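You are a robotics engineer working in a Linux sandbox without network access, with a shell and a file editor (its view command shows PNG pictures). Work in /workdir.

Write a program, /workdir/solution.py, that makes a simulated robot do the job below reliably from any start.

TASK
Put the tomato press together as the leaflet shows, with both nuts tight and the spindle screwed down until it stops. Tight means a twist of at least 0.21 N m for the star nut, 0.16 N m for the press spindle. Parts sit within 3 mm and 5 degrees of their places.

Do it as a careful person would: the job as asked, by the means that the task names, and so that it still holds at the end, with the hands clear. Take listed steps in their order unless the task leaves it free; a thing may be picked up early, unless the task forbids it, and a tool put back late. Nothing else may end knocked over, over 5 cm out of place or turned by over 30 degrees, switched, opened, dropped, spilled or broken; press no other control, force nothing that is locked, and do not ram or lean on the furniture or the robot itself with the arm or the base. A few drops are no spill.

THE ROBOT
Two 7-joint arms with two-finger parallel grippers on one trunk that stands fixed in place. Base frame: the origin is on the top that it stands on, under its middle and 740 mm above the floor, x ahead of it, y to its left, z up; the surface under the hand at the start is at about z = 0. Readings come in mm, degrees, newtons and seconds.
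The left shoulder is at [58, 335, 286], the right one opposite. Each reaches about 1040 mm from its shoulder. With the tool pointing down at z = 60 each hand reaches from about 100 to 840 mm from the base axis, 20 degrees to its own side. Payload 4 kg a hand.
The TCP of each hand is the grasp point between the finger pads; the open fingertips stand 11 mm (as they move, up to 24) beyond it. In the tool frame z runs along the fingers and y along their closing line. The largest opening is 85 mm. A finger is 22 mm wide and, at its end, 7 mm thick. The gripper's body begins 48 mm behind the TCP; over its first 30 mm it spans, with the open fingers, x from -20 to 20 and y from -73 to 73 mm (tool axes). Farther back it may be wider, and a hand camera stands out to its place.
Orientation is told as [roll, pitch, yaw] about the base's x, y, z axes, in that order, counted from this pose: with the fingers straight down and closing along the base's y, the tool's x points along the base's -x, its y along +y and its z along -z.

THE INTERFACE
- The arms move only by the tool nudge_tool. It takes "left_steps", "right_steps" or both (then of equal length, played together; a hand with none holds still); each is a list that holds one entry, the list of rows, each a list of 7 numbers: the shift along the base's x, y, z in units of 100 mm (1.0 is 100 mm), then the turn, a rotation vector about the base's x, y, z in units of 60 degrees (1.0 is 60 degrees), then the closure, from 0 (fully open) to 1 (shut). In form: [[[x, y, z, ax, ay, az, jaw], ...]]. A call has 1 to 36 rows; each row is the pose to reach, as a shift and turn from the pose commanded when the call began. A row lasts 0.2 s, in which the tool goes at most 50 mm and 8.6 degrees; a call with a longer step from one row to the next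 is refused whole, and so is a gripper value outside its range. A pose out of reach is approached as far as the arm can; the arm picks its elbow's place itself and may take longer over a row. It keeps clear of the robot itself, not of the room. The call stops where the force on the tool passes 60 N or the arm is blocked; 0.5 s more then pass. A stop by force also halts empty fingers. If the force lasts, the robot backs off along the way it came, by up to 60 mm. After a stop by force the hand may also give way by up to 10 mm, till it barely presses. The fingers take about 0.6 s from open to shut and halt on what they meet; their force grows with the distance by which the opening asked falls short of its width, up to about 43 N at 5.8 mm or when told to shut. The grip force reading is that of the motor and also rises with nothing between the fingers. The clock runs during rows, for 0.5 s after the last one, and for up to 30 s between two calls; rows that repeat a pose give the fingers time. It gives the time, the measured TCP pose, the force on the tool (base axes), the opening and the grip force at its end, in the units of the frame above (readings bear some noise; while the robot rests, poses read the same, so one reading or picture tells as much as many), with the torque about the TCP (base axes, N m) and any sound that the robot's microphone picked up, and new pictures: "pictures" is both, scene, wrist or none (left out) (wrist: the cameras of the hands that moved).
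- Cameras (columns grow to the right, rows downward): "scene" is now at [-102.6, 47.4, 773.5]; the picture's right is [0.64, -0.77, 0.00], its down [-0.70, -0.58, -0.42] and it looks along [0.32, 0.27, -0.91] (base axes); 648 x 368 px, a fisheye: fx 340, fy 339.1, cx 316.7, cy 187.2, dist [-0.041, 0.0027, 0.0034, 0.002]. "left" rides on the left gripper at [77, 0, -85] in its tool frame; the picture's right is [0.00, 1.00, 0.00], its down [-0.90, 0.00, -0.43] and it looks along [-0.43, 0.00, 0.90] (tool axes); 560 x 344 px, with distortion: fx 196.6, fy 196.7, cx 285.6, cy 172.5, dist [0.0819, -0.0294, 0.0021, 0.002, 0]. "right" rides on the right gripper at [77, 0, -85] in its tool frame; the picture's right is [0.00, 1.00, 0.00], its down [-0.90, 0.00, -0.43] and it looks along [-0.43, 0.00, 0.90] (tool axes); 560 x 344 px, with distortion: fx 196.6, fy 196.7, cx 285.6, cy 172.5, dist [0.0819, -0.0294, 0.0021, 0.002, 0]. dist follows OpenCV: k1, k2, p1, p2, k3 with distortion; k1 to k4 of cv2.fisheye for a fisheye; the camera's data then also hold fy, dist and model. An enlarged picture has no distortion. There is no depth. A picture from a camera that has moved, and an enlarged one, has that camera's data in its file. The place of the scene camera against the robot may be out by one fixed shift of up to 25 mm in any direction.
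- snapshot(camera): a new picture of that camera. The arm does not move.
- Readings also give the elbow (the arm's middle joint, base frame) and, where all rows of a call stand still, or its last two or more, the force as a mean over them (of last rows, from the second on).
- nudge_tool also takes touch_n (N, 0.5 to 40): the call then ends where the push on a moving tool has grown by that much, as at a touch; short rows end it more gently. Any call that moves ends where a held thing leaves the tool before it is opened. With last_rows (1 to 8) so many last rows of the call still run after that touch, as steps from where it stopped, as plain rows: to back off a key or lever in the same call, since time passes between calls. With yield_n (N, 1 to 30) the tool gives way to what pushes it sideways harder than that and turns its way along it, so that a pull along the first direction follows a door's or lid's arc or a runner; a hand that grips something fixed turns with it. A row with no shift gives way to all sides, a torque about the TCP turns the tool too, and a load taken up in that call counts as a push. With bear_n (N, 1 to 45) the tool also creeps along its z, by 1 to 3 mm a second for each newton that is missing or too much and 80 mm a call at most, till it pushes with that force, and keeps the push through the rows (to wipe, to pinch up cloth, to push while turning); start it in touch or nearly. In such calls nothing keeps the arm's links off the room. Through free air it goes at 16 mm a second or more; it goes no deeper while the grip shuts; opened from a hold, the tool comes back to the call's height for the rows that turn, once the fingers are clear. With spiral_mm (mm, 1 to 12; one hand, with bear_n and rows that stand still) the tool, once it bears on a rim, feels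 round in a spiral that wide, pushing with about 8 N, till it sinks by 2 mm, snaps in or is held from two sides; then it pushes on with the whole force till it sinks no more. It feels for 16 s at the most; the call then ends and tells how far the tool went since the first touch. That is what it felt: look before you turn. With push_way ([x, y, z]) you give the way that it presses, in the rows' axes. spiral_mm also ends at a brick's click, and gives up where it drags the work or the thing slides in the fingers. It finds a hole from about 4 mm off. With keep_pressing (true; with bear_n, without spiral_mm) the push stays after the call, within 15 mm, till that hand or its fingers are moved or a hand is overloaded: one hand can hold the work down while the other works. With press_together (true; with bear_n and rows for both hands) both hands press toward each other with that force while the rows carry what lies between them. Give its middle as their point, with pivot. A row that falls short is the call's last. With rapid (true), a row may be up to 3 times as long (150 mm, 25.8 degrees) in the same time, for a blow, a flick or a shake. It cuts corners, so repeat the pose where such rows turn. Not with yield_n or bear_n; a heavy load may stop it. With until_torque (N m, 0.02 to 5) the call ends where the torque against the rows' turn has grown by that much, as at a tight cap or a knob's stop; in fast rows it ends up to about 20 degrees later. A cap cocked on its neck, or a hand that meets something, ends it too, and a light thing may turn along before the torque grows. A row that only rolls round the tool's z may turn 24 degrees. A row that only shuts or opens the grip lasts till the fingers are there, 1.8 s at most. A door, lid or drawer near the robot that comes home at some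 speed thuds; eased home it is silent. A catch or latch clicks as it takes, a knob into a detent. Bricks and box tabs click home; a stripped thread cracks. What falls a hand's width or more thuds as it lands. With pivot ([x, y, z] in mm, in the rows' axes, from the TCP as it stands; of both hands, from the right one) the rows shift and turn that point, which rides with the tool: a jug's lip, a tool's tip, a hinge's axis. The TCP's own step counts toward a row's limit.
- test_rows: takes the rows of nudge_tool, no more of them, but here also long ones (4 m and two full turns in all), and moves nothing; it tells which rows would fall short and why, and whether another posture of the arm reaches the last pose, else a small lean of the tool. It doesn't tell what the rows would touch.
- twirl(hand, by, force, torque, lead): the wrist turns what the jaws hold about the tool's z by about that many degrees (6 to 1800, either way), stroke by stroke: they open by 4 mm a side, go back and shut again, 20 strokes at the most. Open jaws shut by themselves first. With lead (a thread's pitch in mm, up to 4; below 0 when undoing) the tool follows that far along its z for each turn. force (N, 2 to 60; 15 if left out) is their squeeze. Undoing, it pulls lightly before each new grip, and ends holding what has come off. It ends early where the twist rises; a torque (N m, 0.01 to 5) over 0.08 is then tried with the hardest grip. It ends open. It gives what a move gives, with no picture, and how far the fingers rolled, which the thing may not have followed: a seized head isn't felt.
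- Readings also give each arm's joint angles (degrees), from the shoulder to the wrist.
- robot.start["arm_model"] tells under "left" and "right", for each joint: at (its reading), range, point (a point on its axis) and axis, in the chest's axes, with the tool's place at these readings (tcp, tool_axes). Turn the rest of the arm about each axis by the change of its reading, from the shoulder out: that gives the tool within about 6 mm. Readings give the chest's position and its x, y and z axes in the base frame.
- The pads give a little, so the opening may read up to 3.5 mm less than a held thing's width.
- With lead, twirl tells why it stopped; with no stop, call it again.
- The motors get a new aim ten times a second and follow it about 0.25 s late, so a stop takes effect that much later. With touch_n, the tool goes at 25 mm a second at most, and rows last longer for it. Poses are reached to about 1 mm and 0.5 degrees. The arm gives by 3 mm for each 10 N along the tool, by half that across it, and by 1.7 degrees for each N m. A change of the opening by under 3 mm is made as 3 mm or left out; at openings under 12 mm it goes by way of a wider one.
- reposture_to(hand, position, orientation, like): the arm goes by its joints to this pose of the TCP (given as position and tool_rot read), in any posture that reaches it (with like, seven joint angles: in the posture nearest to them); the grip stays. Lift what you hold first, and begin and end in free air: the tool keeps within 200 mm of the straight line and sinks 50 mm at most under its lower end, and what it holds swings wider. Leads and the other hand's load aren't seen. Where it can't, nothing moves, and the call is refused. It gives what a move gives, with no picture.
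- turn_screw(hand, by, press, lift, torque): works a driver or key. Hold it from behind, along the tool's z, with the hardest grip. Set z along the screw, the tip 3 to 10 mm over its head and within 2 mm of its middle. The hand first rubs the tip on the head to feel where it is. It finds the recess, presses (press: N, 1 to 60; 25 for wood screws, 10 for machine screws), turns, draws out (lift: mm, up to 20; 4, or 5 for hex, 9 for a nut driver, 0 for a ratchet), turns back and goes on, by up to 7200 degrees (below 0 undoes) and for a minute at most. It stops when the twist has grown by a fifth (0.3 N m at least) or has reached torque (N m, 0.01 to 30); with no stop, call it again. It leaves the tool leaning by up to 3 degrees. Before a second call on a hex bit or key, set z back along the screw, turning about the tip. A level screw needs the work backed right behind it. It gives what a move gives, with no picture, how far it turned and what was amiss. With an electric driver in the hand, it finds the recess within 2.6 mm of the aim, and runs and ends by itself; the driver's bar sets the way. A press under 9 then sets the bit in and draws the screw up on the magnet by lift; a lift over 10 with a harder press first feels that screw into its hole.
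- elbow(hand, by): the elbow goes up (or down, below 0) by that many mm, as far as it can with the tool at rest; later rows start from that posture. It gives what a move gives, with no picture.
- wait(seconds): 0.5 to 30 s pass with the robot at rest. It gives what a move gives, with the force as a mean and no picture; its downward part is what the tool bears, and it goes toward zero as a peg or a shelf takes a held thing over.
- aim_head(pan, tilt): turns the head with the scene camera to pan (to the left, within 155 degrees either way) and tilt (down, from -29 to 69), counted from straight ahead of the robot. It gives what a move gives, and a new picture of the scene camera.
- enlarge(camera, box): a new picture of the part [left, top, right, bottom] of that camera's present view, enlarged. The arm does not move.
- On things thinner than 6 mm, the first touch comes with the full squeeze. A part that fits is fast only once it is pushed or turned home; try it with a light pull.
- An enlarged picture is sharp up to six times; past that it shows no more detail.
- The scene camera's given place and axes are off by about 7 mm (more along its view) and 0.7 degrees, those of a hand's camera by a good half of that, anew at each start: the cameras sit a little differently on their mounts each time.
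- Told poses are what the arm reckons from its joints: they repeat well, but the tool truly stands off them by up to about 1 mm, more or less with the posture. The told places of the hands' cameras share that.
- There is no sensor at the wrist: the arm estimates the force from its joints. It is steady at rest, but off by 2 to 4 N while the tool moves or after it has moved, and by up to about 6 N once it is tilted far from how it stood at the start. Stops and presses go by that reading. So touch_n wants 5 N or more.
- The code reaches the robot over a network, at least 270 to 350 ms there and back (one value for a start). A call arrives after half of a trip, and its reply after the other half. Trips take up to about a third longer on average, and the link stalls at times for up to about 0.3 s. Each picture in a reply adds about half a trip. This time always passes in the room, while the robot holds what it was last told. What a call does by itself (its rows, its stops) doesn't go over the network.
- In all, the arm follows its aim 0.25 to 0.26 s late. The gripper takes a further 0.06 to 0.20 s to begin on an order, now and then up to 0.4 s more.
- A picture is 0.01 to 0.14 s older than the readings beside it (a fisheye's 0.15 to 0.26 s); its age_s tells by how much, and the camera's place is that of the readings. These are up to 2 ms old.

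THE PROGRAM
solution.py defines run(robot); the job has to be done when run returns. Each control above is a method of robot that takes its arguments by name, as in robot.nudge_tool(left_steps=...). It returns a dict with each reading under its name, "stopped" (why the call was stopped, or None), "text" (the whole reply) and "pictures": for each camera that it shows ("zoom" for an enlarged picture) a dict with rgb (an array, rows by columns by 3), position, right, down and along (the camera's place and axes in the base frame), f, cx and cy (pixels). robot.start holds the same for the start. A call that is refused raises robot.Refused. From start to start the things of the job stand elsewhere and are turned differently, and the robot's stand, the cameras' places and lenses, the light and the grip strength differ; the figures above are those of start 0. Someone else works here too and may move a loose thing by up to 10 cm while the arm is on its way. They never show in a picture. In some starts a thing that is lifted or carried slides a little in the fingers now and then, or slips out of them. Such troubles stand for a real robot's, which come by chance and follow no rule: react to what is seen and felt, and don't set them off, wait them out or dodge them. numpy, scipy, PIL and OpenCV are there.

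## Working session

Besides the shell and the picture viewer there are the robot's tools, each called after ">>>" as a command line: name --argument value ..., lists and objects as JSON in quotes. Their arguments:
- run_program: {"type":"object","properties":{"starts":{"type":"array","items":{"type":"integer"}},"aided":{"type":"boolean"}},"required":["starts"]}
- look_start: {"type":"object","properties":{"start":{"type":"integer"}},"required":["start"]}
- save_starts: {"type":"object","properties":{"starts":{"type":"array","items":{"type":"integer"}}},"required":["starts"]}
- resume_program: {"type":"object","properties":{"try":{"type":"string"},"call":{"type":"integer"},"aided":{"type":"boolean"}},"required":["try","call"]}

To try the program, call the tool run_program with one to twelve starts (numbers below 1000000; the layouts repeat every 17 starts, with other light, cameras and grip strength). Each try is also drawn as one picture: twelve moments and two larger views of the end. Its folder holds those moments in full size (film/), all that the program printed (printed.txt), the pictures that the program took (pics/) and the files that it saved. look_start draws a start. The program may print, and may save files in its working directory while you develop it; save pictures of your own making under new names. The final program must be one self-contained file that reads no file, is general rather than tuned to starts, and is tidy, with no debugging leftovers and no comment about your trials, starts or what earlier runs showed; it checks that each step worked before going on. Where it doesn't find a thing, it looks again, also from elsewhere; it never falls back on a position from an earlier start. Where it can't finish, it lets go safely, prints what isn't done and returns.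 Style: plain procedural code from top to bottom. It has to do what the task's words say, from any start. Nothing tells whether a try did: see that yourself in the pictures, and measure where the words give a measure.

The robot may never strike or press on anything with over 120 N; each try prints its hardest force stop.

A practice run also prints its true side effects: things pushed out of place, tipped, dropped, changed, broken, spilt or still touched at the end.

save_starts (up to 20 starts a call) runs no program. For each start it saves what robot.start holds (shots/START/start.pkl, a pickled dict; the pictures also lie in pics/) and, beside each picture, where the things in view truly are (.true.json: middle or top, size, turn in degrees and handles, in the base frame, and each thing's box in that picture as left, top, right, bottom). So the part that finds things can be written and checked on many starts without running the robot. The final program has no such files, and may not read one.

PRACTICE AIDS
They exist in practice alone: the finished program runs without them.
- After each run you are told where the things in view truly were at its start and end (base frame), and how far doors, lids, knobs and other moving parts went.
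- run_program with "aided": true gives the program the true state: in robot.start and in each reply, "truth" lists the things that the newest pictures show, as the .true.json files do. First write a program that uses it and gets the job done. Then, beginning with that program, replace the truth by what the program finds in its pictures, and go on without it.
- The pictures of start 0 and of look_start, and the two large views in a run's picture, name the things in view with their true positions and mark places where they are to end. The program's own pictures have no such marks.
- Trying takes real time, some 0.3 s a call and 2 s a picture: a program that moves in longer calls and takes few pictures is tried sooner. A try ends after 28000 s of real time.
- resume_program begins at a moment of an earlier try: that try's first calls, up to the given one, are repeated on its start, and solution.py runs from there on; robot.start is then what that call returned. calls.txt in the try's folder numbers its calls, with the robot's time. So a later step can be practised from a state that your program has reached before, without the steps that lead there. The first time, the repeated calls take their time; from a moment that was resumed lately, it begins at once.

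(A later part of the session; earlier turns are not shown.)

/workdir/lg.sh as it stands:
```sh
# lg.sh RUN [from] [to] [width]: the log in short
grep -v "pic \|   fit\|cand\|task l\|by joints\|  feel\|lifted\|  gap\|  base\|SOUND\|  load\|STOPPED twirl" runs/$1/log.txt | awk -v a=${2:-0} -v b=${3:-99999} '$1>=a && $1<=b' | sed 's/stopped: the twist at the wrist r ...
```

View /workdir/pics/a.png

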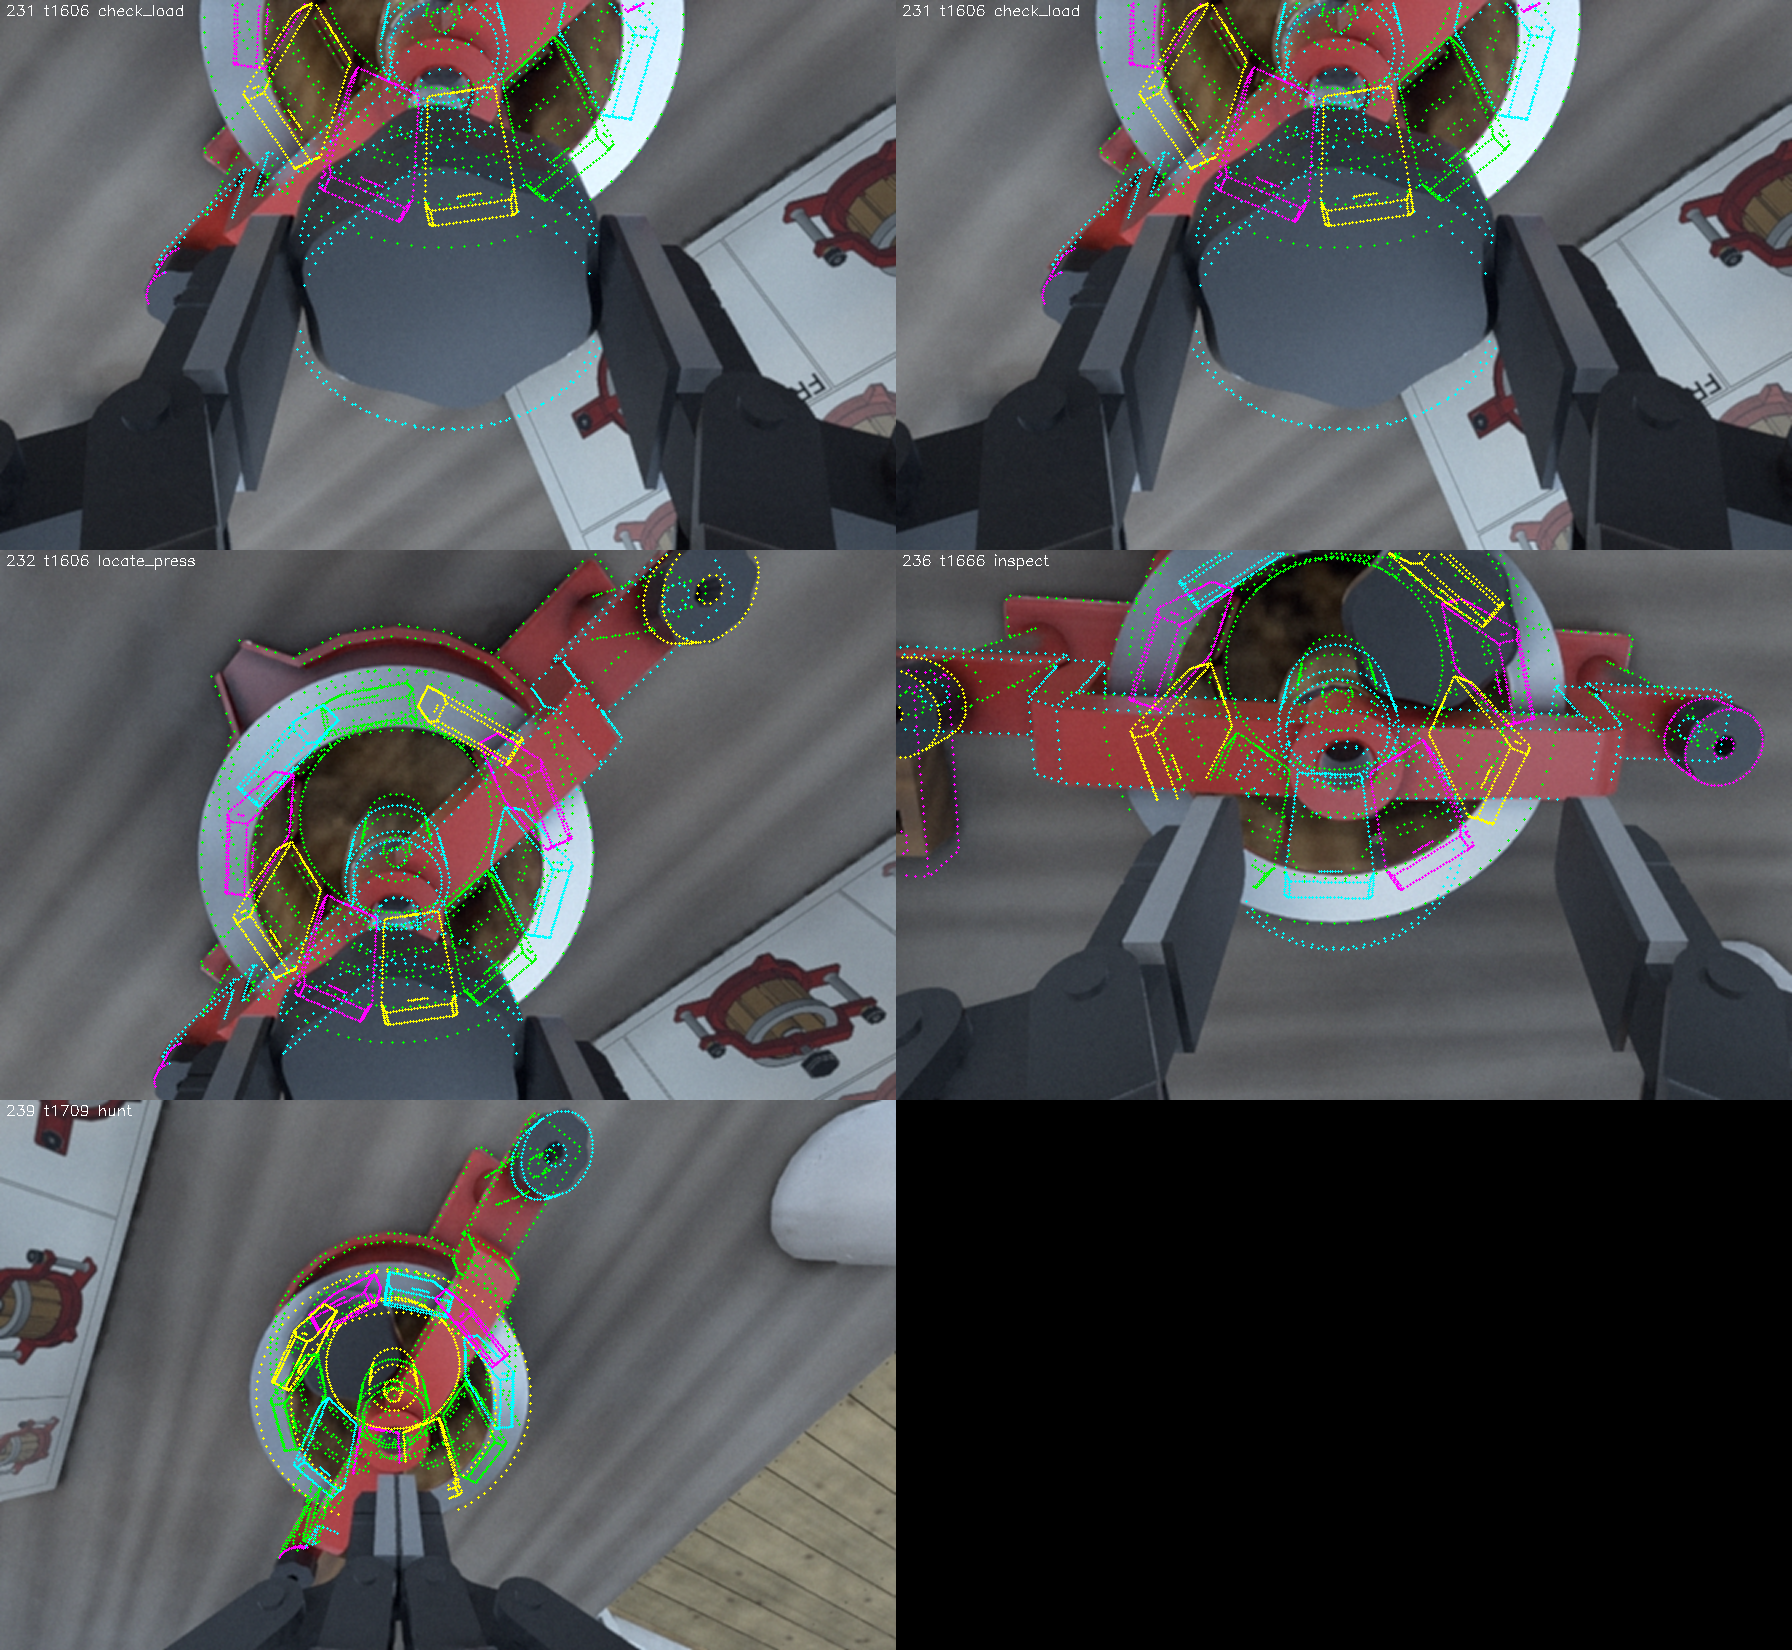

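```bash
cd /workdir; for f in runs/01[3-7]_start*/log.txt; do echo "== $f"; awk '/STEP spindle/{p=1} p' $f | grep "pick\|load\|seat h\|spiral\|  gap\|lost\|twirl fing\|sits" | sed 's/stopped in row . (left hand)://; s/; the commanded pose is now the measured one//; s/stopped: the twist at the wrist rose to the torque asked for/TQ/; s/  */ /g' | grep -v "STOPPED" | awk '/twirl/{if(n++>0) next} {print}' | cut -c1-110 | tail -9; done 2>&1 | cut -c1-110 | grep -v "^== .*zzz" | head -170
```

```text
== runs/013_start17/log.txt
== runs/013_start18/log.txt
1594 pick spindle left [ 229.2 -147.8 17.9] aim None lean 71.6 open 64 
1600 gap 53.6 [ 0.2 -1.8 0.5] [0.5 0.8 0.9]
1606 pic 221 check_load
1606 load spindle [0.6 0.1 0. ] [-0.1 -0.3 0. ] support 0.49 
1610 pic 223 check_load
1610 load spindle [ 0.5 0.1 -0.3] [-0.1 -0.4 -0. ] support 0.52 
1614 seat height -1.3
1742 pic 225 sits
1742 sits [0. 0.4 5. ] [ 0.1 -0.1 0. ] support 0.63 
== runs/013_start20/log.txt
1779 pick spindle left [371.6 584.7 17.9] aim None lean 71.6 open 64 
1784 gap 53.6 [-0.9 -2.3 -2.2] [-0.8 -0.2 0.1]
1799 pic 242 check_load
1799 load spindle [ 2.3 0. -1.8] [-0. 0.9 0. ] support 0.48 
1803 pic 244 check_load
1803 load spindle [-0.4 0. 0.2] [ 0. 0.2 -0. ] support 0.50 
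1807 seat height -0.6
1942 pic 246 sits
1942 sits [0. 0.4 5.4] [ 0.1 0.1 -0.1] support 0.63 
== runs/013_start21/log.txt
== runs/013_start22/log.txt
== runs/013_start23/log.txt
1830 load spindle [ 3.3 -0. -2.4] [ 0. -0.4 0. ] support 0.57 
1834 pic 235 check_load
1834 load spindle [ 0.1 0. -0.2] [-0. -0.2 0. ] support 0.53 
1840 pick spindle left [477.2 194.4 17.9] aim 1 lean 20.0 open 64 
1846 gap 53.3 [-1. 2.2 -0.1] [-0.7 -0.4 -0.1]
1854 pic 238 check_load
1854 load spindle [ 0.9 0.1 -1.6] [-0. 0.4 -0. ] support 0.49 
1857 pic 240 check_load
1857 load spindle [ 0.6 -0.2 -1. ] [ 0. -0.5 0.1] support 0.50 
== runs/013_start24/log.txt
1891 pick spindle left [171.6 390.7 17.9] aim None lean 71.6 open 64 
1896 gap 53.1 [-1.5 -0.6 3.6] [0.3 0.6 0.4]
1908 pic 282 check_load
1908 load spindle [ 2.7 -0.2 -2.5] [ 0.1 -0.9 -0. ] support 0.54 
1911 pic 284 check_load
1911 load spindle [-0.1 0. -0. ] [-0. 0.1 -0. ] support 0.53 
1915 seat height 0.2
== runs/013_start26/log.txt
== runs/013_start28/log.txt
== runs/013_start29/log.txt
1776 pick spindle left [ 43.8 629.3 17.9] aim None lean 71.6 open 64 
1783 gap 53.8 [-1.4 -1.6 2.8] [-0.1 -0.3 0.2]
1790 pic 230 check_load
1790 load spindle [ 0.1 0.1 -1.5] [-0.1 0.1 -0. ] support 0.38 
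1793 pic 232 check_load
1793 load spindle [ 0.1 0.1 -1.4] [-0.1 0.2 -0. ] support 0.40 
1797 seat height -1.4
1923 pic 234 sits
1923 sits [-0.4 -0.1 5.5] [ 0.1 -0. -0.1] support 0.69 
== runs/013_start30/log.txt
1758 gap 54.2 [ 1. -0.5 1.5] [ 0. -0. 0.7]
1771 pic 247 check_load
1771 load spindle [ 1.4 0.1 -2.5] [-0. 4.8 0. ] support 0.49 
1774 pic 249 check_load
1774 load spindle [-0.2 0. 0.2] [-0. -0.3 0. ] support 0.45 
1777 seat height 6.2
1785 spiral l went since the first touch: [-0.8, -3.9, -5.8] | chest position: [0.0, 0.1, 285.8] | chest axes:
1925 pic 251 sits
1925 sits [-0.2 -0.5 2.3] [-0.4 0.3 -0. ] support 0.60 
== runs/013_start32/log.txt
1390 pick spindle left [217.9 65. 41. ] aim None lean 0.0 open 64 
1395 gap 53.5 [ 1. 0.6 -0.8] [-0.2 -0.1 0.1]
1406 pic 198 check_load
1406 load spindle [ 3.5 0.3 -4.7] [-0.2 0.1 0. ] support 0.45 
1410 pic 200 check_load
1410 load spindle [ 1. -0. -1.9] [-0.1 -0.1 -0. ] support 0.49 
1414 seat height -0.4
1533 pic 202 sits
1533 sits [-0.9 1.7 6.3] [0.4 0.5 0. ] support 0.67 
== runs/015_start13/log.txt
== runs/015_start15/log.txt
864 pick spindle left [215.4 67.8 41. ] aim None lean 0.0 open 64 
870 gap 54.0 [-1.4 -0.7 2.4] [ 0.8 -0.3 0.2]
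878 pic 58 check_load
878 load spindle [ 1.6 -0.1 -4.1] [-0.4 0.7 -0.1] support 0.45 
883 pic 60 check_load
883 load spindle [-0.2 -0. 0.2] [-0.1 0.1 -0. ] support 0.43 
888 seat height -2.9
911 twirl fingers rolled: 360.0 | strokes: 3 [ -1. -0.6 214.6] [ 13.6 2.9 7.3 122.6 -1.5 55.8 100. ] 
1040 sits [ 0.8 0.7 -0.3] 1.1 support 0.60 
== runs/015_start3/log.txt
1307 pick spindle left [496.8 653.8 17.9] aim None lean 71.6 open 64 
1312 gap 53.2 [-0.1 1.9 2.8] [ 0.1 -0.3 0.8]
1322 pic 131 check_load
1322 load spindle [ 0.4 -0.1 0.2] [ 0.6 -0.3 0.1] support 0.50 
1326 pic 133 check_load
1326 load spindle [-0.7 -0.2 0.1] [ 0.2 0.1 -0.1] support 0.48 
1331 seat height -2.7
1354 twirl fingers rolled: 360.0 | strokes: 3 [ -0.3 1.2 218.7] [-28.7 21.7 -60. 109.8 21.7 59.5 80.6] 
1481 sits [ 0.4 0.4 -1. ] 0.5 support 0.61 
== runs/015_start5/log.txt
== runs/015_start6/log.txt
542 pick spindle left [571.4 63.8 17.9] aim None lean 71.6 open 64 
547 gap 53.5 [ 2.6 2.1 -0.5] [ 0.5 -0.1 0.9]
563 pic 54 check_load
563 load spindle [-0.3 0.1 -0.4] [-0.8 -0.4 0. ] support 0.50 
568 pic 56 check_load
568 load spindle [0. 0.2 0.1] [ 0. -0. 0.1] support 0.47 
573 seat height -3.2
596 twirl fingers rolled: 360.0 | strokes: 3 [ 0.9 -0.4 219.2] [-27.1 0.7 7.5 123.8 0.6 56.4 97.1] 
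749 sits [ 0. 1. -1.3] 0.9 support 0.61 
== runs/016_start1/log.txt
== runs/016_start12/log.txt
== runs/016_start14/log.txt
== runs/016_start6/log.txt
== runs/016_start9/log.txt
== runs/017_start34/log.txt
2261 pick spindle left [478.5 192. 17.9] aim None lean 71.6 open 64 
2266 gap 53.5 [ 3.1 0.4 -0.5] [-0.7 -0.6 0.7]
2281 pic 316 check_load
2281 load spindle [ 0.5 0.1 -0.2] [ 0.5 -0.3 -0.1] support 0.42 
2286 pic 318 check_load
2286 load spindle [ 0.3 0. -0.1] [ 0.1 -0.1 -0.1] support 0.43 
2291 seat height -2.7
2317 twirl fingers rolled: 400.0 | strokes: 3 [2.000e-01 1.400e+00 2.171e+02] [-101.6 16.9 -48. 110.9 15.3 57.
2431 sits [-0.3 -0.2 0.6] 0.4 support 0.60 
== runs/017_start36/log.txt
1571 pick spindle left [366.3 641.4 17.9] aim None lean 71.6 open 64 
1576 gap 53.2 [-0.8 0. -1.5] [-0.3 -0.3 0.6]
1597 pic 199 check_load
1597 load spindle [ 0.2 0. -0.2] [-0.4 -0.1 -0.1] support 0.46 
1602 pic 201 check_load
1602 load spindle [ 1.5 -0.1 -1.1] [-0.1 -0.4 -0.1] support 0.48 
1607 seat height -1.2
1630 twirl fingers rolled: 400.0 | strokes: 3 [ -0.4 -0.3 218.5] [ 1.2 2. -6.8 122.5 0.6 55.5 136.2] 
1742 sits [0.6 1. 0.7] 1.0 support 0.59 
== runs/017_start42/log.txt
1709 pick spindle left [475.7 195.1 17.9] aim None lean 71.6 open 64 
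1714 gap 54.0 [ 2.6 2.7 -1.9] [ 0. -0.7 -0.3]
1730 pic 229 check_load
1730 load spindle [ 0.1 -0. 0.2] [-4. 0.2 -0. ] support 0.42 
1734 pic 231 check_load
1734 load spindle [-0.1 -0. 0.1] [ 0.1 0.2 -0.1] support 0.45 
1740 seat height -3.1
1763 twirl fingers rolled: 400.0 | strokes: 3 [ -0.7 1.1 217.6] [-33.9 4.4 2.7 120.4 0. 59.3 136.8] 
1874 sits [-0.1 0.5 -0.4] 0.5 support 0.56 
== runs/017_start44/log.txt
1283 pick spindle left [539.4 159.3 17.9] aim None lean 71.6 open 64 
1288 gap 53.2 [ 0.2 -1.3 -0.2] [-0.3 -0.6 0.5]
1304 pic 173 check_load
1304 load spindle [-1.3 0.1 0.9] [-0.5 -0.4 -0.1] support 0.45 
1309 pic 175 check_load
1309 load spindle [-0. -0.1 0. ] [-1.1 -0.2 0. ] support 0.42 
1314 seat height -0.7
1338 twirl fingers rolled: 400.0 | strokes: 3 [ 1. -0.3 221.7] [-54.5 6.1 7. 117.4 0.3 57.7 135.2] 
1449 sits [-0.6 -0.4 0.4] 0.7 support 0.61 
== runs/017_start48/log.txt
1606 pic 231 check_load
1606 load spindle [ 2.3 -0.2 3. ] [ 0.1 2.7 -0. ] support 0.44 
1610 pic 233 check_load
1610 load spindle [ 1. 0.2 -2.1] [ 2. 1.9 -0. ] support 0.47 
1614 seat height 8.5
1635 spiral it sank and bears again, or is held from two sides [ 9.9 14.2 -39.3]
1663 twirl fingers rolled: 310.0 | strokes: 2 | stopped: the grip shut on nothing [ 8.6 10.1 185.5] [-94.5 17.
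1666 sits [-0.3 0.2 0.5] 0.3 support 0.20 
1666 lost spindle 61.6
== runs/017_start50/log.txt
1717 pick spindle left [382.9 669. 17.9] aim None lean 71.6 open 64 
1723 gap 54.0 [-0.5 3.1 0.4] [0.2 0.2 0.9]
1734 pic 233 check_load
1734 load spindle [-0.2 -0.1 1.5] [ 0.5 -0.3 0. ] support 0.50 
1738 pic 235 check_load
1738 load spindle [ 0.2 -0.2 0.1] [0.3 2. 0.1] support 0.49 
1743 seat height -3.0
1768 twirl fingers rolled: 400.0 | strokes: 3 [ -2.2 -1.3 219.9] [-38.4 17.4 -53.1 111.4 14.1 57.9 115.7] 
1881 sits [-0. 0.5 -2.6] 0.4 support 0.52 
```

```bash
cd /workdir; cat t40.py; RAW=1 python3 t40.py 017_start48 1590:exam 1606:check 1610:check 1610:locate
```

```text
from dev import *
# t40.py run t1 t2 ...: pictures nearest in time (first of that time, optional tag after ':'), overlay of the model before the fit
R=records(sys.argv[1]); ims=[]
for a in sys.argv[2:]:
    t,_,tag=a.partition(':')
    i=min((i for i in range(len(R)) if R[i]['tag'].startswith(tag)),key=lambda i:abs(R[i]['t']-float(t))); p=R[i]; v=view_of(p)
    im=overlay(v,[(SHAPES[t['kind']],t['pose']) for t in p['things'] if t['kind'] in COUNTS and not os.environ.get('RAW')],1.6)
    cv2.putText(im,'%d t%.0f %s'%(i,p['t'],p['tag']),(5,15),0,.5,(255,255,255)); ims.append(im)
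sheet(ims,2)
```

View /workdir/pics/a.png

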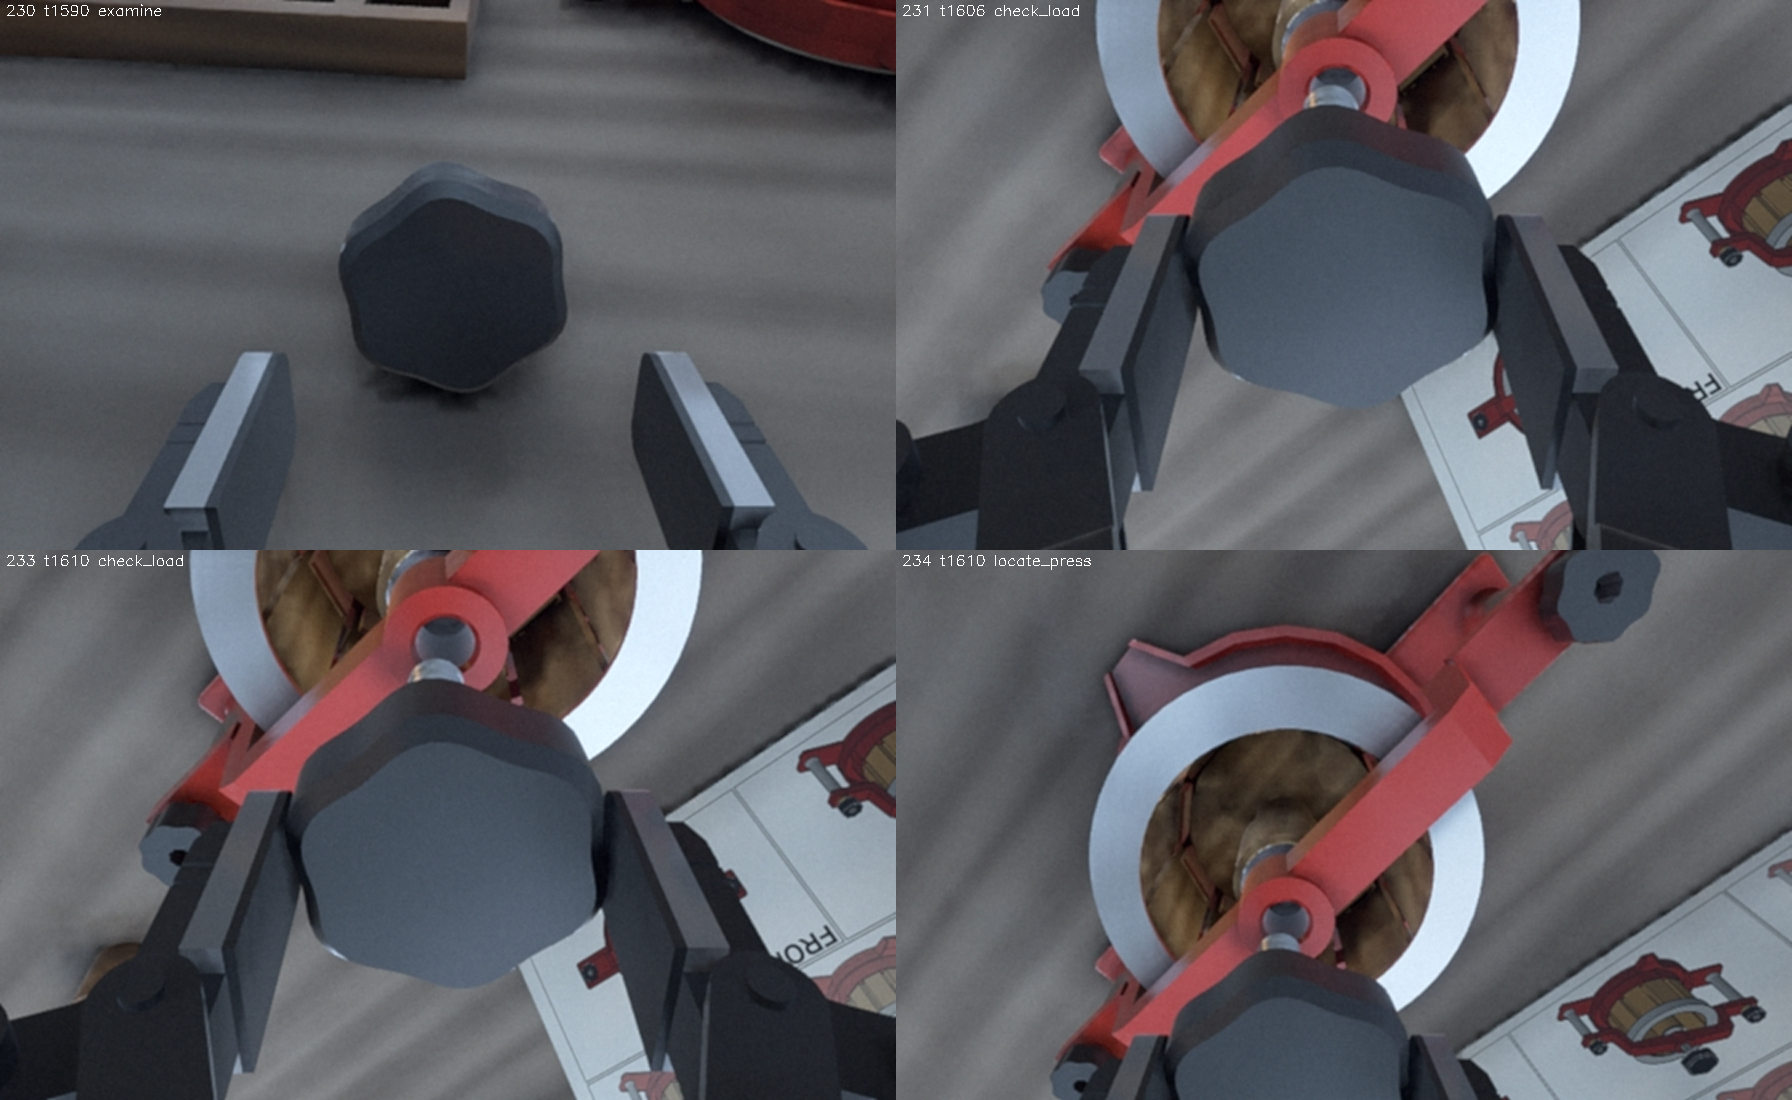

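```bash
cd /workdir; cat rep.py; grep -n "def parfit" -A32 dev.py; grep -n "def overlay" -A14 dev.py;  grep -n "def view_of" -A8 dev.py; head -12 dev.py
```

```text
"""rep.py RUNPREFIX: one line per start with step times and events"""
import sys,glob,re
for d in sorted(glob.glob('/workdir/runs/%s_start*'%sys.argv[1]),key=lambda d:int(d.split('start')[1])):
    out=[]; t0=0; ev=[]; name='begin'
    for l in open(d+'/log.txt'):
        w=l.split(); 
        if len(w)<2: continue
        t=float(w[0])
        if w[1]=='STEP': out.append('%s%.0f%s'%(name,t-t0,'('+''.join(ev)+')' if ''.join(ev) not in ('','P','PP') else '')); t0=t; ev=[]; name=w[2][:2]
        for k,c in dict(pick='P',drag='D',lost='L',spiral='s',REFUSED='R',FAIL='!FAIL',no='n',Traceback='!EXC',gone='g',SOUND='*').items():
            if w[1]==k: ev.append(c)
        if w[1]=='STOPPED' and w[2]!='twirl': ev.append('X')
        if w[1]=='pic' and w[3]=='search': ev.append('?')
    out.append('%s%.0f(%s)'%(name,t-t0,''.join(ev)))
    s=int(d.split('start')[1]); print(s,'L%d'%(s%17),' '.join(out))
40:def parfit(build,par,free,views,fixes=None,reaches=(4,3,2,1.5,1,.7,.7),verbose=True):
41-    """build(par)->[(shape,pose)]; fixes: name->list of views whose hand-eye twist is par[name+i]"""
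42-    G=globals(); par=dict(par)
43-    def setcams(p):
44-        for n,vs in (fixes or {}).items():
45-            for v in vs: setfix(v,twist(np.array([p[n+str(i)] for i in range(6)])*np.repeat([1,np.pi/180],3)))
46-    for reach in reaches:
47-        rec=[]; G['round']=lambda x:(rec.append(builtins.round(x)),rec[-1])[1]
48-        items=build(par); setcams(par); obs=[]
49-        for v in views:
50-            for n,(sh,pose) in enumerate(items):
51-                if 'only' in v and n not in v['only']: continue
52-                i=shown_edges(sh,pose,v,[(s['solids'],q) for m,(s,q) in enumerate(items) if m!=n and 'only' not in v])
53-                if len(i): i=i[in_sight(v,apply(pose,sh['points'][i]))]
54-                if len(i)<3: continue
55-                px,nm,off,cl,dp=find_edges(v,apply(pose,sh['points'][i]),sh['along'][i]@pose[:3,:3].T,reach)
56-                obs.append((v,n,i,px+nm*off[:,None],nm,np.sqrt(cl)*dp/v['f']))
57-        def res(x):
58-            p=dict(par,**dict(zip(free,x))); it=iter(rec); G['round']=lambda x:next(it)
59-            items=build(p); setcams(p)
60-            return np.concatenate([((project(v,apply(items[n][1],items[n][0]['points'][i]))[0]-px)*nm).sum(1)*w for v,n,i,px,nm,w in obs]+[(x-x0)*.05])
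61-        x0=np.array([par[k] for k in free],float)
62-        r=least_squares(res,x0,loss='cauchy',f_scale=reach/5,max_nfev=6,diff_step=None)
63-        par.update(zip(free,r.x)); del G['round']
64-    setcams(par)
65-    if verbose: print('med',np.median(np.abs(r.fun)).round(3),{k:float(np.round(par[k],2)) for k in free})
66-    return par
67-def told_mount(start,hand):
68-    d=pickle.load(open(f'/workdir/shots/{start}/start.pkl','rb')); S['read']=d; p=d['pictures'][hand]
69-    return inv(tool_pose(hand))@rawview(p,p['rgb'])['told']
70-def six(p,n): return twist(np.array([p[n+str(i)] for i in range(6)])*np.repeat([1,np.pi/180],3))
71-def fingers(p):
72-    L=[]
17:def overlay(v,items,sc=2,others=(),gamma=1):
18-    im=cv2.resize((255*(v['rgb'][...,::-1]/255.)**gamma).astype('u1'),None,fx=sc,fy=sc,interpolation=cv2.INTER_CUBIC)
19-    for n,(sh,pose) in enumerate(items):
20-        i=shown_edges(sh,pose,v,others); i=i[in_sight(v,apply(pose,sh['points'][i]))] if len(i) else i; px=project(v,apply(pose,sh['points'][i]))[0]
21-        for p in (px+.5)*sc-.5: cv2.circle(im,(int(round(p[0])),int(round(p[1]))),1,[(0,255,0),(255,255,0),(255,0,255),(0,255,255)][n%4],-1)
22-    return im
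23-def sheet(ims,cols,f='/workdir/pics/a.png'):
24-    H=max(i.shape[0] for i in ims);W=max(i.shape[1] for i in ims)
25-    M=np.zeros(((len(ims)+cols-1)//cols*H,cols*W,3),np.uint8)
26-    for k,i in enumerate(ims): M[k//cols*H:k//cols*H+i.shape[0],k%cols*W:k%cols*W+i.shape[1]]=i
27-    cv2.imwrite(f,M)
28-def plane(v,o,a,b,ur,vr,s,gs=10,gamma=1):
29-    U,V=np.meshgrid(np.arange(ur[0],ur[1],1/s),np.arange(vr[0],vr[1],1/s))
30-    im=lookup(v['rgb'][...,::-1].copy(),project(v,np.array(o)+U[...,None]*np.array(a)+V[...,None]*np.array(b))[0])
31-    im=(255*(im/255.)**gamma).astype('u1'); g=im.copy()
90:def view_of(p,hand=True):
91-    S.setdefault('camera',{})[p['hand']]=p['camera']
92-    v=make_view(p['hand'],p['tool'],dict(p,rgb=cv2.imdecode(p['rgb'],1)),p['gap'] if hand else None); v['told']=camera_pose(p); return v
93-def truth(start):
94-    T={}
95-    for c in ['scene','left','right']:
96-        for t in json.load(open(f'/workdir/shots/{start%17}/pics/000_{c}.true.json'))['things']: T[(t['name'],tuple(t['centre']))]=t
97-    return list(T.values())
98-def log(*a): print(*a)
import json,pickle,glob,sys,time,os
for _f in sorted(glob.glob('/workdir/'+os.environ.get('SRC','src')+'/[a-y]_*.py')): exec(compile(open(_f).read(),_f,'exec'))
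job_survey=survey
np.set_printoptions(precision=2,suppress=True,linewidth=170)
MOUNT=np.eye(4); MOUNT[:3,:3]=np.array([[0,1,0],[-.9028,0,-.43],[-.43,0,.9028]]).T; MOUNT[:3,3]=77,0,-85
def rawview(p,rgb,fix=np.eye(4),opening=85.2):
    cam=np.eye(4); cam[:3,:3]=np.array([p['right'],p['down'],p['along']]).T; cam[:3,3]=p['position']
    c=cam@fix
    v=dict(told=cam,eye=c[:3,3],axes=c[:3,:3],f=p['f'],centre=np.array([p['cx'],p['cy']])-.5,tone=tones(rgb),rgb=rgb)
    v['open']=np.pad(np.ones((340,556),np.uint8),2)
    if opening is not None: v['open']&=~covered(v,[(hand_solids(opening)[:7],c@inv(MOUNT))],3)
    return v
```

```bash
cd /workdir; for f in runs/017_start*/log.txt; do echo "== $f"; awk '/STEP yoke/{p=1} /STEP spindle/{p=0} p' $f | grep "STEP\|pick\|  load\|seat h\|  spiral\|lost\|sits" | sed 's/stopped in row . (left hand)://; s/; the commanded pose is now the measured one//; s/stopped: the twist at the wrist rose to the torque asked for/TQ/; s/  */ /g; s/TRUE-est/T/; s/support/s/' | cut -c1-120; done
```

```text
== runs/017_start34/log.txt
1614 STEP yoke 0 cpu 601
1633 pick yoke left [ 196.6 1166.3 32. ] aim 1 lean 28.7 open 37 T [ 0.4 -0.3 0. ] yaw 6.0 tilt 0 z [0.0, 64.0]
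1644 load yoke [ 0.6 -0.2 4.8] [-0.5 0.2 0.1] s 0.88 T [0.6 2.5 0.4] yaw -80.0 tilt 1 z [122.0, 188.0]
1647 load yoke [-0.1 0.1 0.1] [-0.1 -0.1 -0.1] s 0.87 T [-0.3 2. 0.9] yaw -79.0 tilt 0 z [17.0, 82.0]
1658 pick yoke left [-5.000e-01 7.299e+02 3.200e+01] aim None lean 15.0 open 33.6 T [ 0.5 1.1 -0. ] yaw -79.0 tilt 0 z [
1669 load yoke [-0.7 0. 1.2] [-0.1 0.1 0.1] s 0.89 T [0.5 1.3 1. ] yaw -95.0 tilt 1 z [133.0, 199.0]
1673 load yoke [-0.1 -0.1 0.2] [-0. -0.2 0. ] s 0.89 T [0.2 1.8 1.4] yaw -95.0 tilt 0 z [120.0, 184.0]
1677 seat height 23.5
1682 spiral it sank and bears again, or is held from two sides [ 2.4 0.1 -0.8]
1685 sits [0.2 0.9 1.5] 0.2 s 0.79 T [ 0.4 -0.3 0.3] yaw -95.0 tilt 0 z [88.0, 152.0]
1685 STEP nut 0 cpu 604
1700 pick nut left [324.5 191. 11. ] aim None lean 0.0 open 40 T [ 43.5 416. 0. ] yaw 131.0 tilt 0 z [0.0, 22.0]
1718 load nut [ 0.2 -0. -2.2] [-0. -0. 0.] s 0.62 T [ 162.6 99. -167.6] yaw 131.0 tilt 0 z [0.0, 22.0]
1723 load nut [ 0.1 0.1 -0.2] [-0. -0. 0.] s 0.62 T [ 161.5 99.1 -119.7] yaw 131.0 tilt 0 z [0.0, 22.0]
1727 seat height 0.2
1924 sits [0.1 0.3 1. ] 0.3 s 0.82 T [ 161. 99.7 -100.5] yaw 131.0 tilt 0 z [0.0, 22.0]
1924 STEP nut 1 cpu 607
1932 pick nut left [367.6 606.6 11. ] aim None lean 0.0 open 40 T [ 0.4 0.4 -0. ] yaw 131.0 tilt 0 z [0.0, 22.0]
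1948 load nut [ 0.2 -0.3 0. ] [0. 0. 0.] s 0.65 T [ 1.1 0.2 -0.3] yaw -115.0 tilt 1 z [165.0, 188.0]
1953 load nut [ 0.1 -0. -0. ] [-0. -0. 0.] s 0.60 T [ 1. 0.4 -1.5] yaw -114.0 tilt 0 z [118.0, 141.0]
1957 seat height -0.2
2154 sits [0.2 0.4 1.6] 0.2 s 0.86 T [ 0.9 -0.1 -0.6] yaw -134.0 tilt 0 z [100.0, 122.0]
== runs/017_start36/log.txt
994 STEP yoke 0 cpu 64
1000 pick yoke left [366.1 642.7 32. ] aim None lean 15.0 open 33.6 T [0.9 0.3 0. ] yaw 20.0 tilt 0 z [0.0, 64.0]
1012 load yoke [-0.2 0.1 -0.4] [ 0.1 -0.7 0. ] s 0.88 T [1.1 0.6 0.3] yaw 45.0 tilt 0 z [133.0, 199.0]
1016 load yoke [0.6 0. 0.2] [-0.2 -0.4 0. ] s 0.86 T [0.2 0.6 0.3] yaw 45.0 tilt 1 z [117.0, 185.0]
1021 seat height -0.2
1024 sits [-0. -0.1 -0.3] 0.2 s 0.78 T [ 0.7 0.4 -0.3] yaw 45.0 tilt 0 z [88.0, 152.0]
1024 STEP nut 0 cpu 67
1030 pick nut left [319.2 82. 11. ] aim None lean 0.0 open 40 T [160.8 111. -0. ] yaw -38.0 tilt 0 z [0.0, 22.0]
1038 load nut [-0.1 0.2 -0.2] [-0. 0. 0.] s 0.52 T [ 246.3 -4.5 -167.3] yaw -38.0 tilt 0 z [0.0, 22.0]
1043 load nut [ 1.3 0. -1.1] [-0. -0. 0.] s 0.63 T [ 245.8 -4.8 -119.8] yaw -38.0 tilt 0 z [0.0, 22.0]
1048 seat height 3.8
1055 spiral it sank and bears again, or is held from two sides [-3.3 -0. 0.3]
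1280 sits [-0.1 0.6 -0.3] 0.4 s 0.89 T [ 246.1 -3.8 -100.1] yaw -38.0 tilt 0 z [0.0, 22.0]
1280 STEP nut 1 cpu 69
1286 pick nut left [479.5 193.4 11. ] aim None lean 0.0 open 40 T [ 0.5 -0.4 0. ] yaw -38.0 tilt 0 z [0.0, 22.0]
1295 load nut [ 0.1 -0.2 -0.1] [0. 0. 0.] s 0.64 T [ 0.2 -0.8 -0.5] yaw -38.0 tilt 0 z [166.0, 188.0]
1300 load nut [ 1.3 -0. -1.9] [ 0. -0. 0.] s 0.68 T [ 0. -1.1 -1.5] yaw -38.0 tilt 0 z [119.0, 141.0]
1303 seat height 0.7
1507 sits [0.1 0.5 2. ] 0.4 s 0.91 T [-0.1 0. -0.3] yaw -65.0 tilt 0 z [100.0, 122.0]
== runs/017_start42/log.txt
937 STEP yoke 0 cpu 71
943 pick yoke left [408.8 832.4 32. ] aim None lean 0.0 open 33.6 T [ 1.2 0.6 -0. ] yaw 87.0 tilt 0 z [0.0, 64.0]
955 load yoke [-0.3 0.1 0.5] [ 0.1 -0.2 -0.1] s 0.84 T [-0.4 0.8 -0.5] yaw 90.0 tilt 0 z [133.0, 197.0]
959 load yoke [-0.1 0. 0.3] [0.1 0.1 0. ] s 0.83 T [ 0.9 1.4 -0.1] yaw 91.0 tilt 0 z [117.0, 183.0]
963 seat height 17.8
970 spiral it sank and bears again, or is held from two sides [1.9 0.9 1.2]
973 sits [ 0.8 -0.9 -0.5] 0.3 s 0.82 T [1. 0.6 0. ] yaw 90.0 tilt 0 z [88.0, 152.0]
973 STEP nut 0 cpu 73
985 pick nut left [384.4 274.8 11. ] aim None lean 0.0 open 40 T [-0.4 -0.8 0. ] yaw 177.0 tilt 0 z [0.0, 22.0]
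999 load nut [ 2.2 0. -1. ] [-0. 0. 0.] s 0.62 T [ 0.6 -0.1 -0.1] yaw 25.0 tilt 0 z [167.0, 189.0]
1004 load nut [ 0.1 0. -0.1] [-0. 0. 0.] s 0.62 T [ 1. -0.2 -0.3] yaw 24.0 tilt 0 z [119.0, 141.0]
1008 seat height -1.2
1338 sits [ 0.1 -0.4 0.1] 0.3 s 0.85 T [ 0.4 -0.1 -0.3] yaw -1.0 tilt 0 z [100.0, 122.0]
1338 STEP nut 1 cpu 75
1381 pick nut left [ 95.9 209. 11. ] aim 1 lean 30.0 open 40 T [180.1 146. 100. ] yaw -1.0 tilt 0 z [100.0, 122.0]
1390 load nut [ 0.2 0.1 -0.2] [-0. 0. 0.] s 0.88 T [-19.6 352.9 -28.1] yaw -1.0 tilt 0 z [100.0, 122.0]
1394 load nut [ 0.1 0.1 -0.2] [-0. 0. 0.] s 0.88 T [-19.2 351.9 82.8] yaw -1.0 tilt 0 z [100.0, 122.0]
1404 pick nut left [294.9 4.4 11. ] aim None lean 0.0 open 40 T [-18.9 350.6 100. ] yaw -1.0 tilt 0 z [100.0, 122.0]
1421 load nut [ 0.1 -0.1 -0.2] [ 0. -0. 0.] s 0.60 T [ -0.3 -269.4 -67.1] yaw -1.0 tilt 0 z [100.0, 122.0]
1426 load nut [ 0. 0. -0.2] [-0. -0. 0.] s 0.59 T [ 0.3 -267.9 -18.9] yaw -1.0 tilt 0 z [100.0, 122.0]
1430 seat height -1.3
1631 sits [0.1 0.5 0.4] 0.5 s 0.89 T [-6.000e-01 -2.688e+02 -2.000e-01] yaw -1.0 tilt 0 z [100.0, 122.0]
== runs/017_start44/log.txt
723 STEP yoke 0 cpu 45
730 pick yoke left [401.3 767.6 32. ] aim None lean 0.0 open 33.6 T [ 0.7 0.4 -0. ] yaw 84.0 tilt 0 z [0.0, 64.0]
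741 load yoke [ 1.7 0.1 -1.8] [-0.3 -0.1 0.2] s 0.81 T [-0.1 1.3 -2.1] yaw 101.0 tilt 0 z [134.0, 198.0]
745 load yoke [-1. -0. 1.7] [-0.1 -1.3 -0.1] s 0.82 T [-0.2 -0.2 1. ] yaw 102.0 tilt 0 z [117.0, 182.0]
750 seat height 0.2
753 sits [0.4 0.8 1.1] 0.2 s 0.94 T [ 0.2 0.5 -0.2] yaw 102.0 tilt 0 z [88.0, 152.0]
753 STEP nut 0 cpu 47
764 pick nut left [388.9 465.2 11. ] aim None lean 0.0 open 40 T [ 66.1 -195.2 0. ] yaw 159.0 tilt 0 z [0.0, 22.0]
773 load nut [-1.1 -0.1 -0.2] [ 0. -0. 0.] s 0.64 T [ 224.4 -190.8 -166.2] yaw 159.0 tilt 0 z [0.0, 22.0]
778 load nut [ 0.1 -0. -0.1] [-0. -0. 0.] s 0.60 T [ 223.6 -193.5 -119.4] yaw 159.0 tilt 0 z [0.0, 22.0]
782 seat height -1.2
990 sits [-0.5 0.1 1.3] 0.3 s 0.85 T [ 222.6 -193.8 -100.3] yaw 159.0 tilt 0 z [0.0, 22.0]
990 STEP nut 1 cpu 50
996 pick nut left [456.1 269.5 11. ] aim None lean 0.0 open 40 T [-1.1 0.5 0. ] yaw 159.0 tilt 0 z [0.0, 22.0]
1008 load nut [-0.2 -0.1 -0.2] [ 0. -0. 0.] s 0.60 T [ 0.3 -0.3 0.4] yaw -131.0 tilt 0 z [167.0, 189.0]
1012 load nut [-0.1 -0.2 -0.2] [0. 0. 0.] s 0.60 T [ 0.1 -0.2 -0.2] yaw -131.0 tilt 0 z [119.0, 141.0]
1016 seat height -0.8
1215 sits [-0.2 -0.3 2.2] 0.0 s 0.86 T [ 0. -1.7 0.4] yaw -143.0 tilt 0 z [100.0, 122.0]
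== runs/017_start48/log.txt
992 STEP yoke 0 cpu 72
999 pick yoke left [327.1 909.7 32. ] aim None lean 15.0 open 33.6 T [-1.1 -0.7 -0. ] yaw -91.0 tilt 0 z [0.0, 64.0]
1015 load yoke [-0.1 0.2 1. ] [ 0.2 -1. 0.3] s 0.93 T [-0.6 2.3 0.4] yaw 90.0 tilt 0 z [133.0, 198.0]
1019 load yoke [ 0. 0. -0.2] [ 0. 0.2 -0. ] s 0.91 T [0.2 2.5 0.1] yaw 90.0 tilt 1 z [116.0, 187.0]
1023 seat height 20.7
1042 spiral None [ 1.9 -0.5 -0.1]
1045 sits [-0.7 -1.7 -0.5] 1.3 s 0.78 T [-0.7 0.4 -0.1] yaw 90.0 tilt 0 z [88.0, 152.0]
1045 STEP nut 0 cpu 74
1058 pick nut left [ 4.4 465.9 11. ] aim 1 lean 30.0 open 40 T [420.6 -21.9 -0. ] yaw -40.0 tilt 0 z [0.0, 22.0]
1067 load nut [0.1 0. 0.1] [0. 0. 0.] s 0.88 T [ 383.6 -253. -128.2] yaw -40.0 tilt 0 z [0.0, 22.0]
1070 load nut [0. 0. 0.] [-0. 0. 0.] s 0.87 T [ 382.8 -254.2 -17.7] yaw -40.0 tilt 0 z [0.0, 22.0]
1081 pick nut left [ 43.1 697.4 11. ] aim None lean 0.0 open 40 T [ 381.9 -253.4 -0. ] yaw -40.0 tilt 0 z [0.0, 22.0]
1091 load nut [ 0.9 0.1 -0.2] [-0. 0. 0.] s 0.63 T [ 150.7 -10.8 -166.2] yaw -40.0 tilt 0 z [0.0, 22.0]
1096 load nut [ 0.1 0. -0.1] [0. 0. 0.] s 0.68 T [ 150.3 -8.6 -119.5] yaw -40.0 tilt 0 z [0.0, 22.0]
1100 seat height -1.0
1302 sits [0.4 0.4 0.2] 0.3 s 0.91 T [ 149.5 -9.2 -100.2] yaw -40.0 tilt 0 z [0.0, 22.0]
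1302 STEP nut 1 cpu 77
1316 pick nut left [424.3 443.8 11. ] aim None lean 0.0 open 40 T [0.7 0.2 0. ] yaw -40.0 tilt 0 z [0.0, 22.0]
1328 load nut [-0.2 0.1 0.9] [-0. -0. 0.] s 0.61 T [-1.3 0.6 1.1] yaw 64.0 tilt 1 z [165.0, 188.0]
1333 load nut [ 0.9 0.1 -1. ] [-0. 0. 0.] s 0.63 T [-0.7 -0.3 0.1] yaw 65.0 tilt 0 z [121.0, 143.0]
1337 seat height -1.8
1534 sits [ 0.4 0.7 -0.5] 0.4 s 0.85 T [-1.2 1.3 -0.1] yaw 44.0 tilt 0 z [100.0, 122.0]
== runs/017_start50/log.txt
993 STEP yoke 0 cpu 105
999 pick yoke left [653.4 434.6 32. ] aim None lean 0.0 open 33.6 T [0.6 0.4 0. ] yaw -135.0 tilt 0 z [0.0, 64.0]
1012 load yoke [0.8 0.2 1. ] [-0.3 -0.4 0.2] s 0.82 T [ 1. -0.2 1.3] yaw -135.0 tilt 0 z [133.0, 198.0]
1017 load yoke [ 0. 0.1 -0.1] [ 0. 0.1 -0.1] s 0.77 T [1.3 0.8 0.6] yaw -136.0 tilt 1 z [118.0, 185.0]
1022 seat height 23.3
1027 spiral it sank and bears again, or is held from two sides [ 3.8 0.9 12.8]
1030 load yoke [ 0.9 0. -0.3] [ 0.1 -2.4 0.1] s 0.73 T [1.7 0. 1. ] yaw -134.0 tilt 5 z [105.0, 196.0]
1036 seat height 9.7
1044 spiral it sank and bears again, or is held from two sides [ 0.4 -0.1 0.2]
1046 sits [0.5 0.3 0.5] 0.2 s 0.90 T [2.1 0. 0.3] yaw -135.0 tilt 0 z [88.0, 152.0]
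1046 STEP nut 0 cpu 110
1054 pick nut left [343.4 -70.4 11. ] aim None lean 0.0 open 40 T [ 1.6 -0.6 0. ] yaw 107.0 tilt 0 z [0.0, 22.0]
1069 load nut [-1.1 0. -2.1] [ 0. -0. 0.] s 0.60 T [1.7 0.4 1.7] yaw -53.0 tilt 0 z [170.0, 193.0]
1074 load nut [ 0.9 0. -3. ] [-0. -0. 0.] s 0.68 T [1. 0.1 0.8] yaw -53.0 tilt 0 z [122.0, 144.0]
1078 seat height -2.2
1275 sits [-0.4 0.5 -0.4] 0.2 s 0.89 T [0.9 0.8 0. ] yaw -66.0 tilt 0 z [100.0, 122.0]
1275 STEP nut 1 cpu 112
1299 pick nut right [ 49.7 -103.6 11. ] aim 1 lean 45.0 open 40 T [255.3 300.6 100. ] yaw -66.0 tilt 0 z [100.0, 122.0]
1310 load nut [ 0.3 -0. 0.1] [0. 0. 0.] s 0.94 T [ 11.2 316.5 -27. ] yaw -66.0 tilt 0 z [100.0, 122.0]
1313 load nut [-0. -0. 0.] [0. 0. 0.] s 0.93 T [ 12.5 317.8 82.2] yaw -66.0 tilt 0 z [100.0, 122.0]
1341 pick nut left [ 292.6 -120.5 11. ] aim None lean 0.0 open 40 T [ 12.4 317.5 100. ] yaw -66.0 tilt 0 z [100.0, 122.0
1351 lost nut 0.0
1418 pick nut left [414.1 125.7 14.3] aim 1 lean 45.0 open 40 T [-109.1 71.3 96.7] yaw -66.0 tilt 0 z [100.0, 122.0]
1439 load nut [-0.1 0.3 1.2] [-0. -0. 0.] s 0.97 T [ -67. -388.7 -27.8] yaw -66.0 tilt 0 z [100.0, 122.0]
1443 load nut [-0.2 0.1 0.2] [ 0. -0. 0.] s 0.96 T [ -66. -388.5 82.6] yaw -66.0 tilt 0 z [100.0, 122.0]
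1454 pick nut left [370.8 586.5 11. ] aim None lean 0.0 open 40 T [ -65.8 -389.5 100. ] yaw -66.0 tilt 0 z [100.0, 122.0
1463 load nut [ 0.2 0.1 -0.2] [-0. -0. 0.] s 0.63 T [-192.6 -187.8 -65.9] yaw -66.0 tilt 0 z [100.0, 122.0]
1469 load nut [ 0.2 0.1 -0.2] [-0. -0. 0.] s 0.71 T [-191.2 -190.4 -19.4] yaw -66.0 tilt 0 z [100.0, 122.0]
1474 seat height -0.4
1670 sits [-0.2 0.3 0.1] 0.1 s 0.89 T [-1.912e+02 -1.897e+02 1.000e-01] yaw -66.0 tilt 0 z [100.0, 122.0]
```

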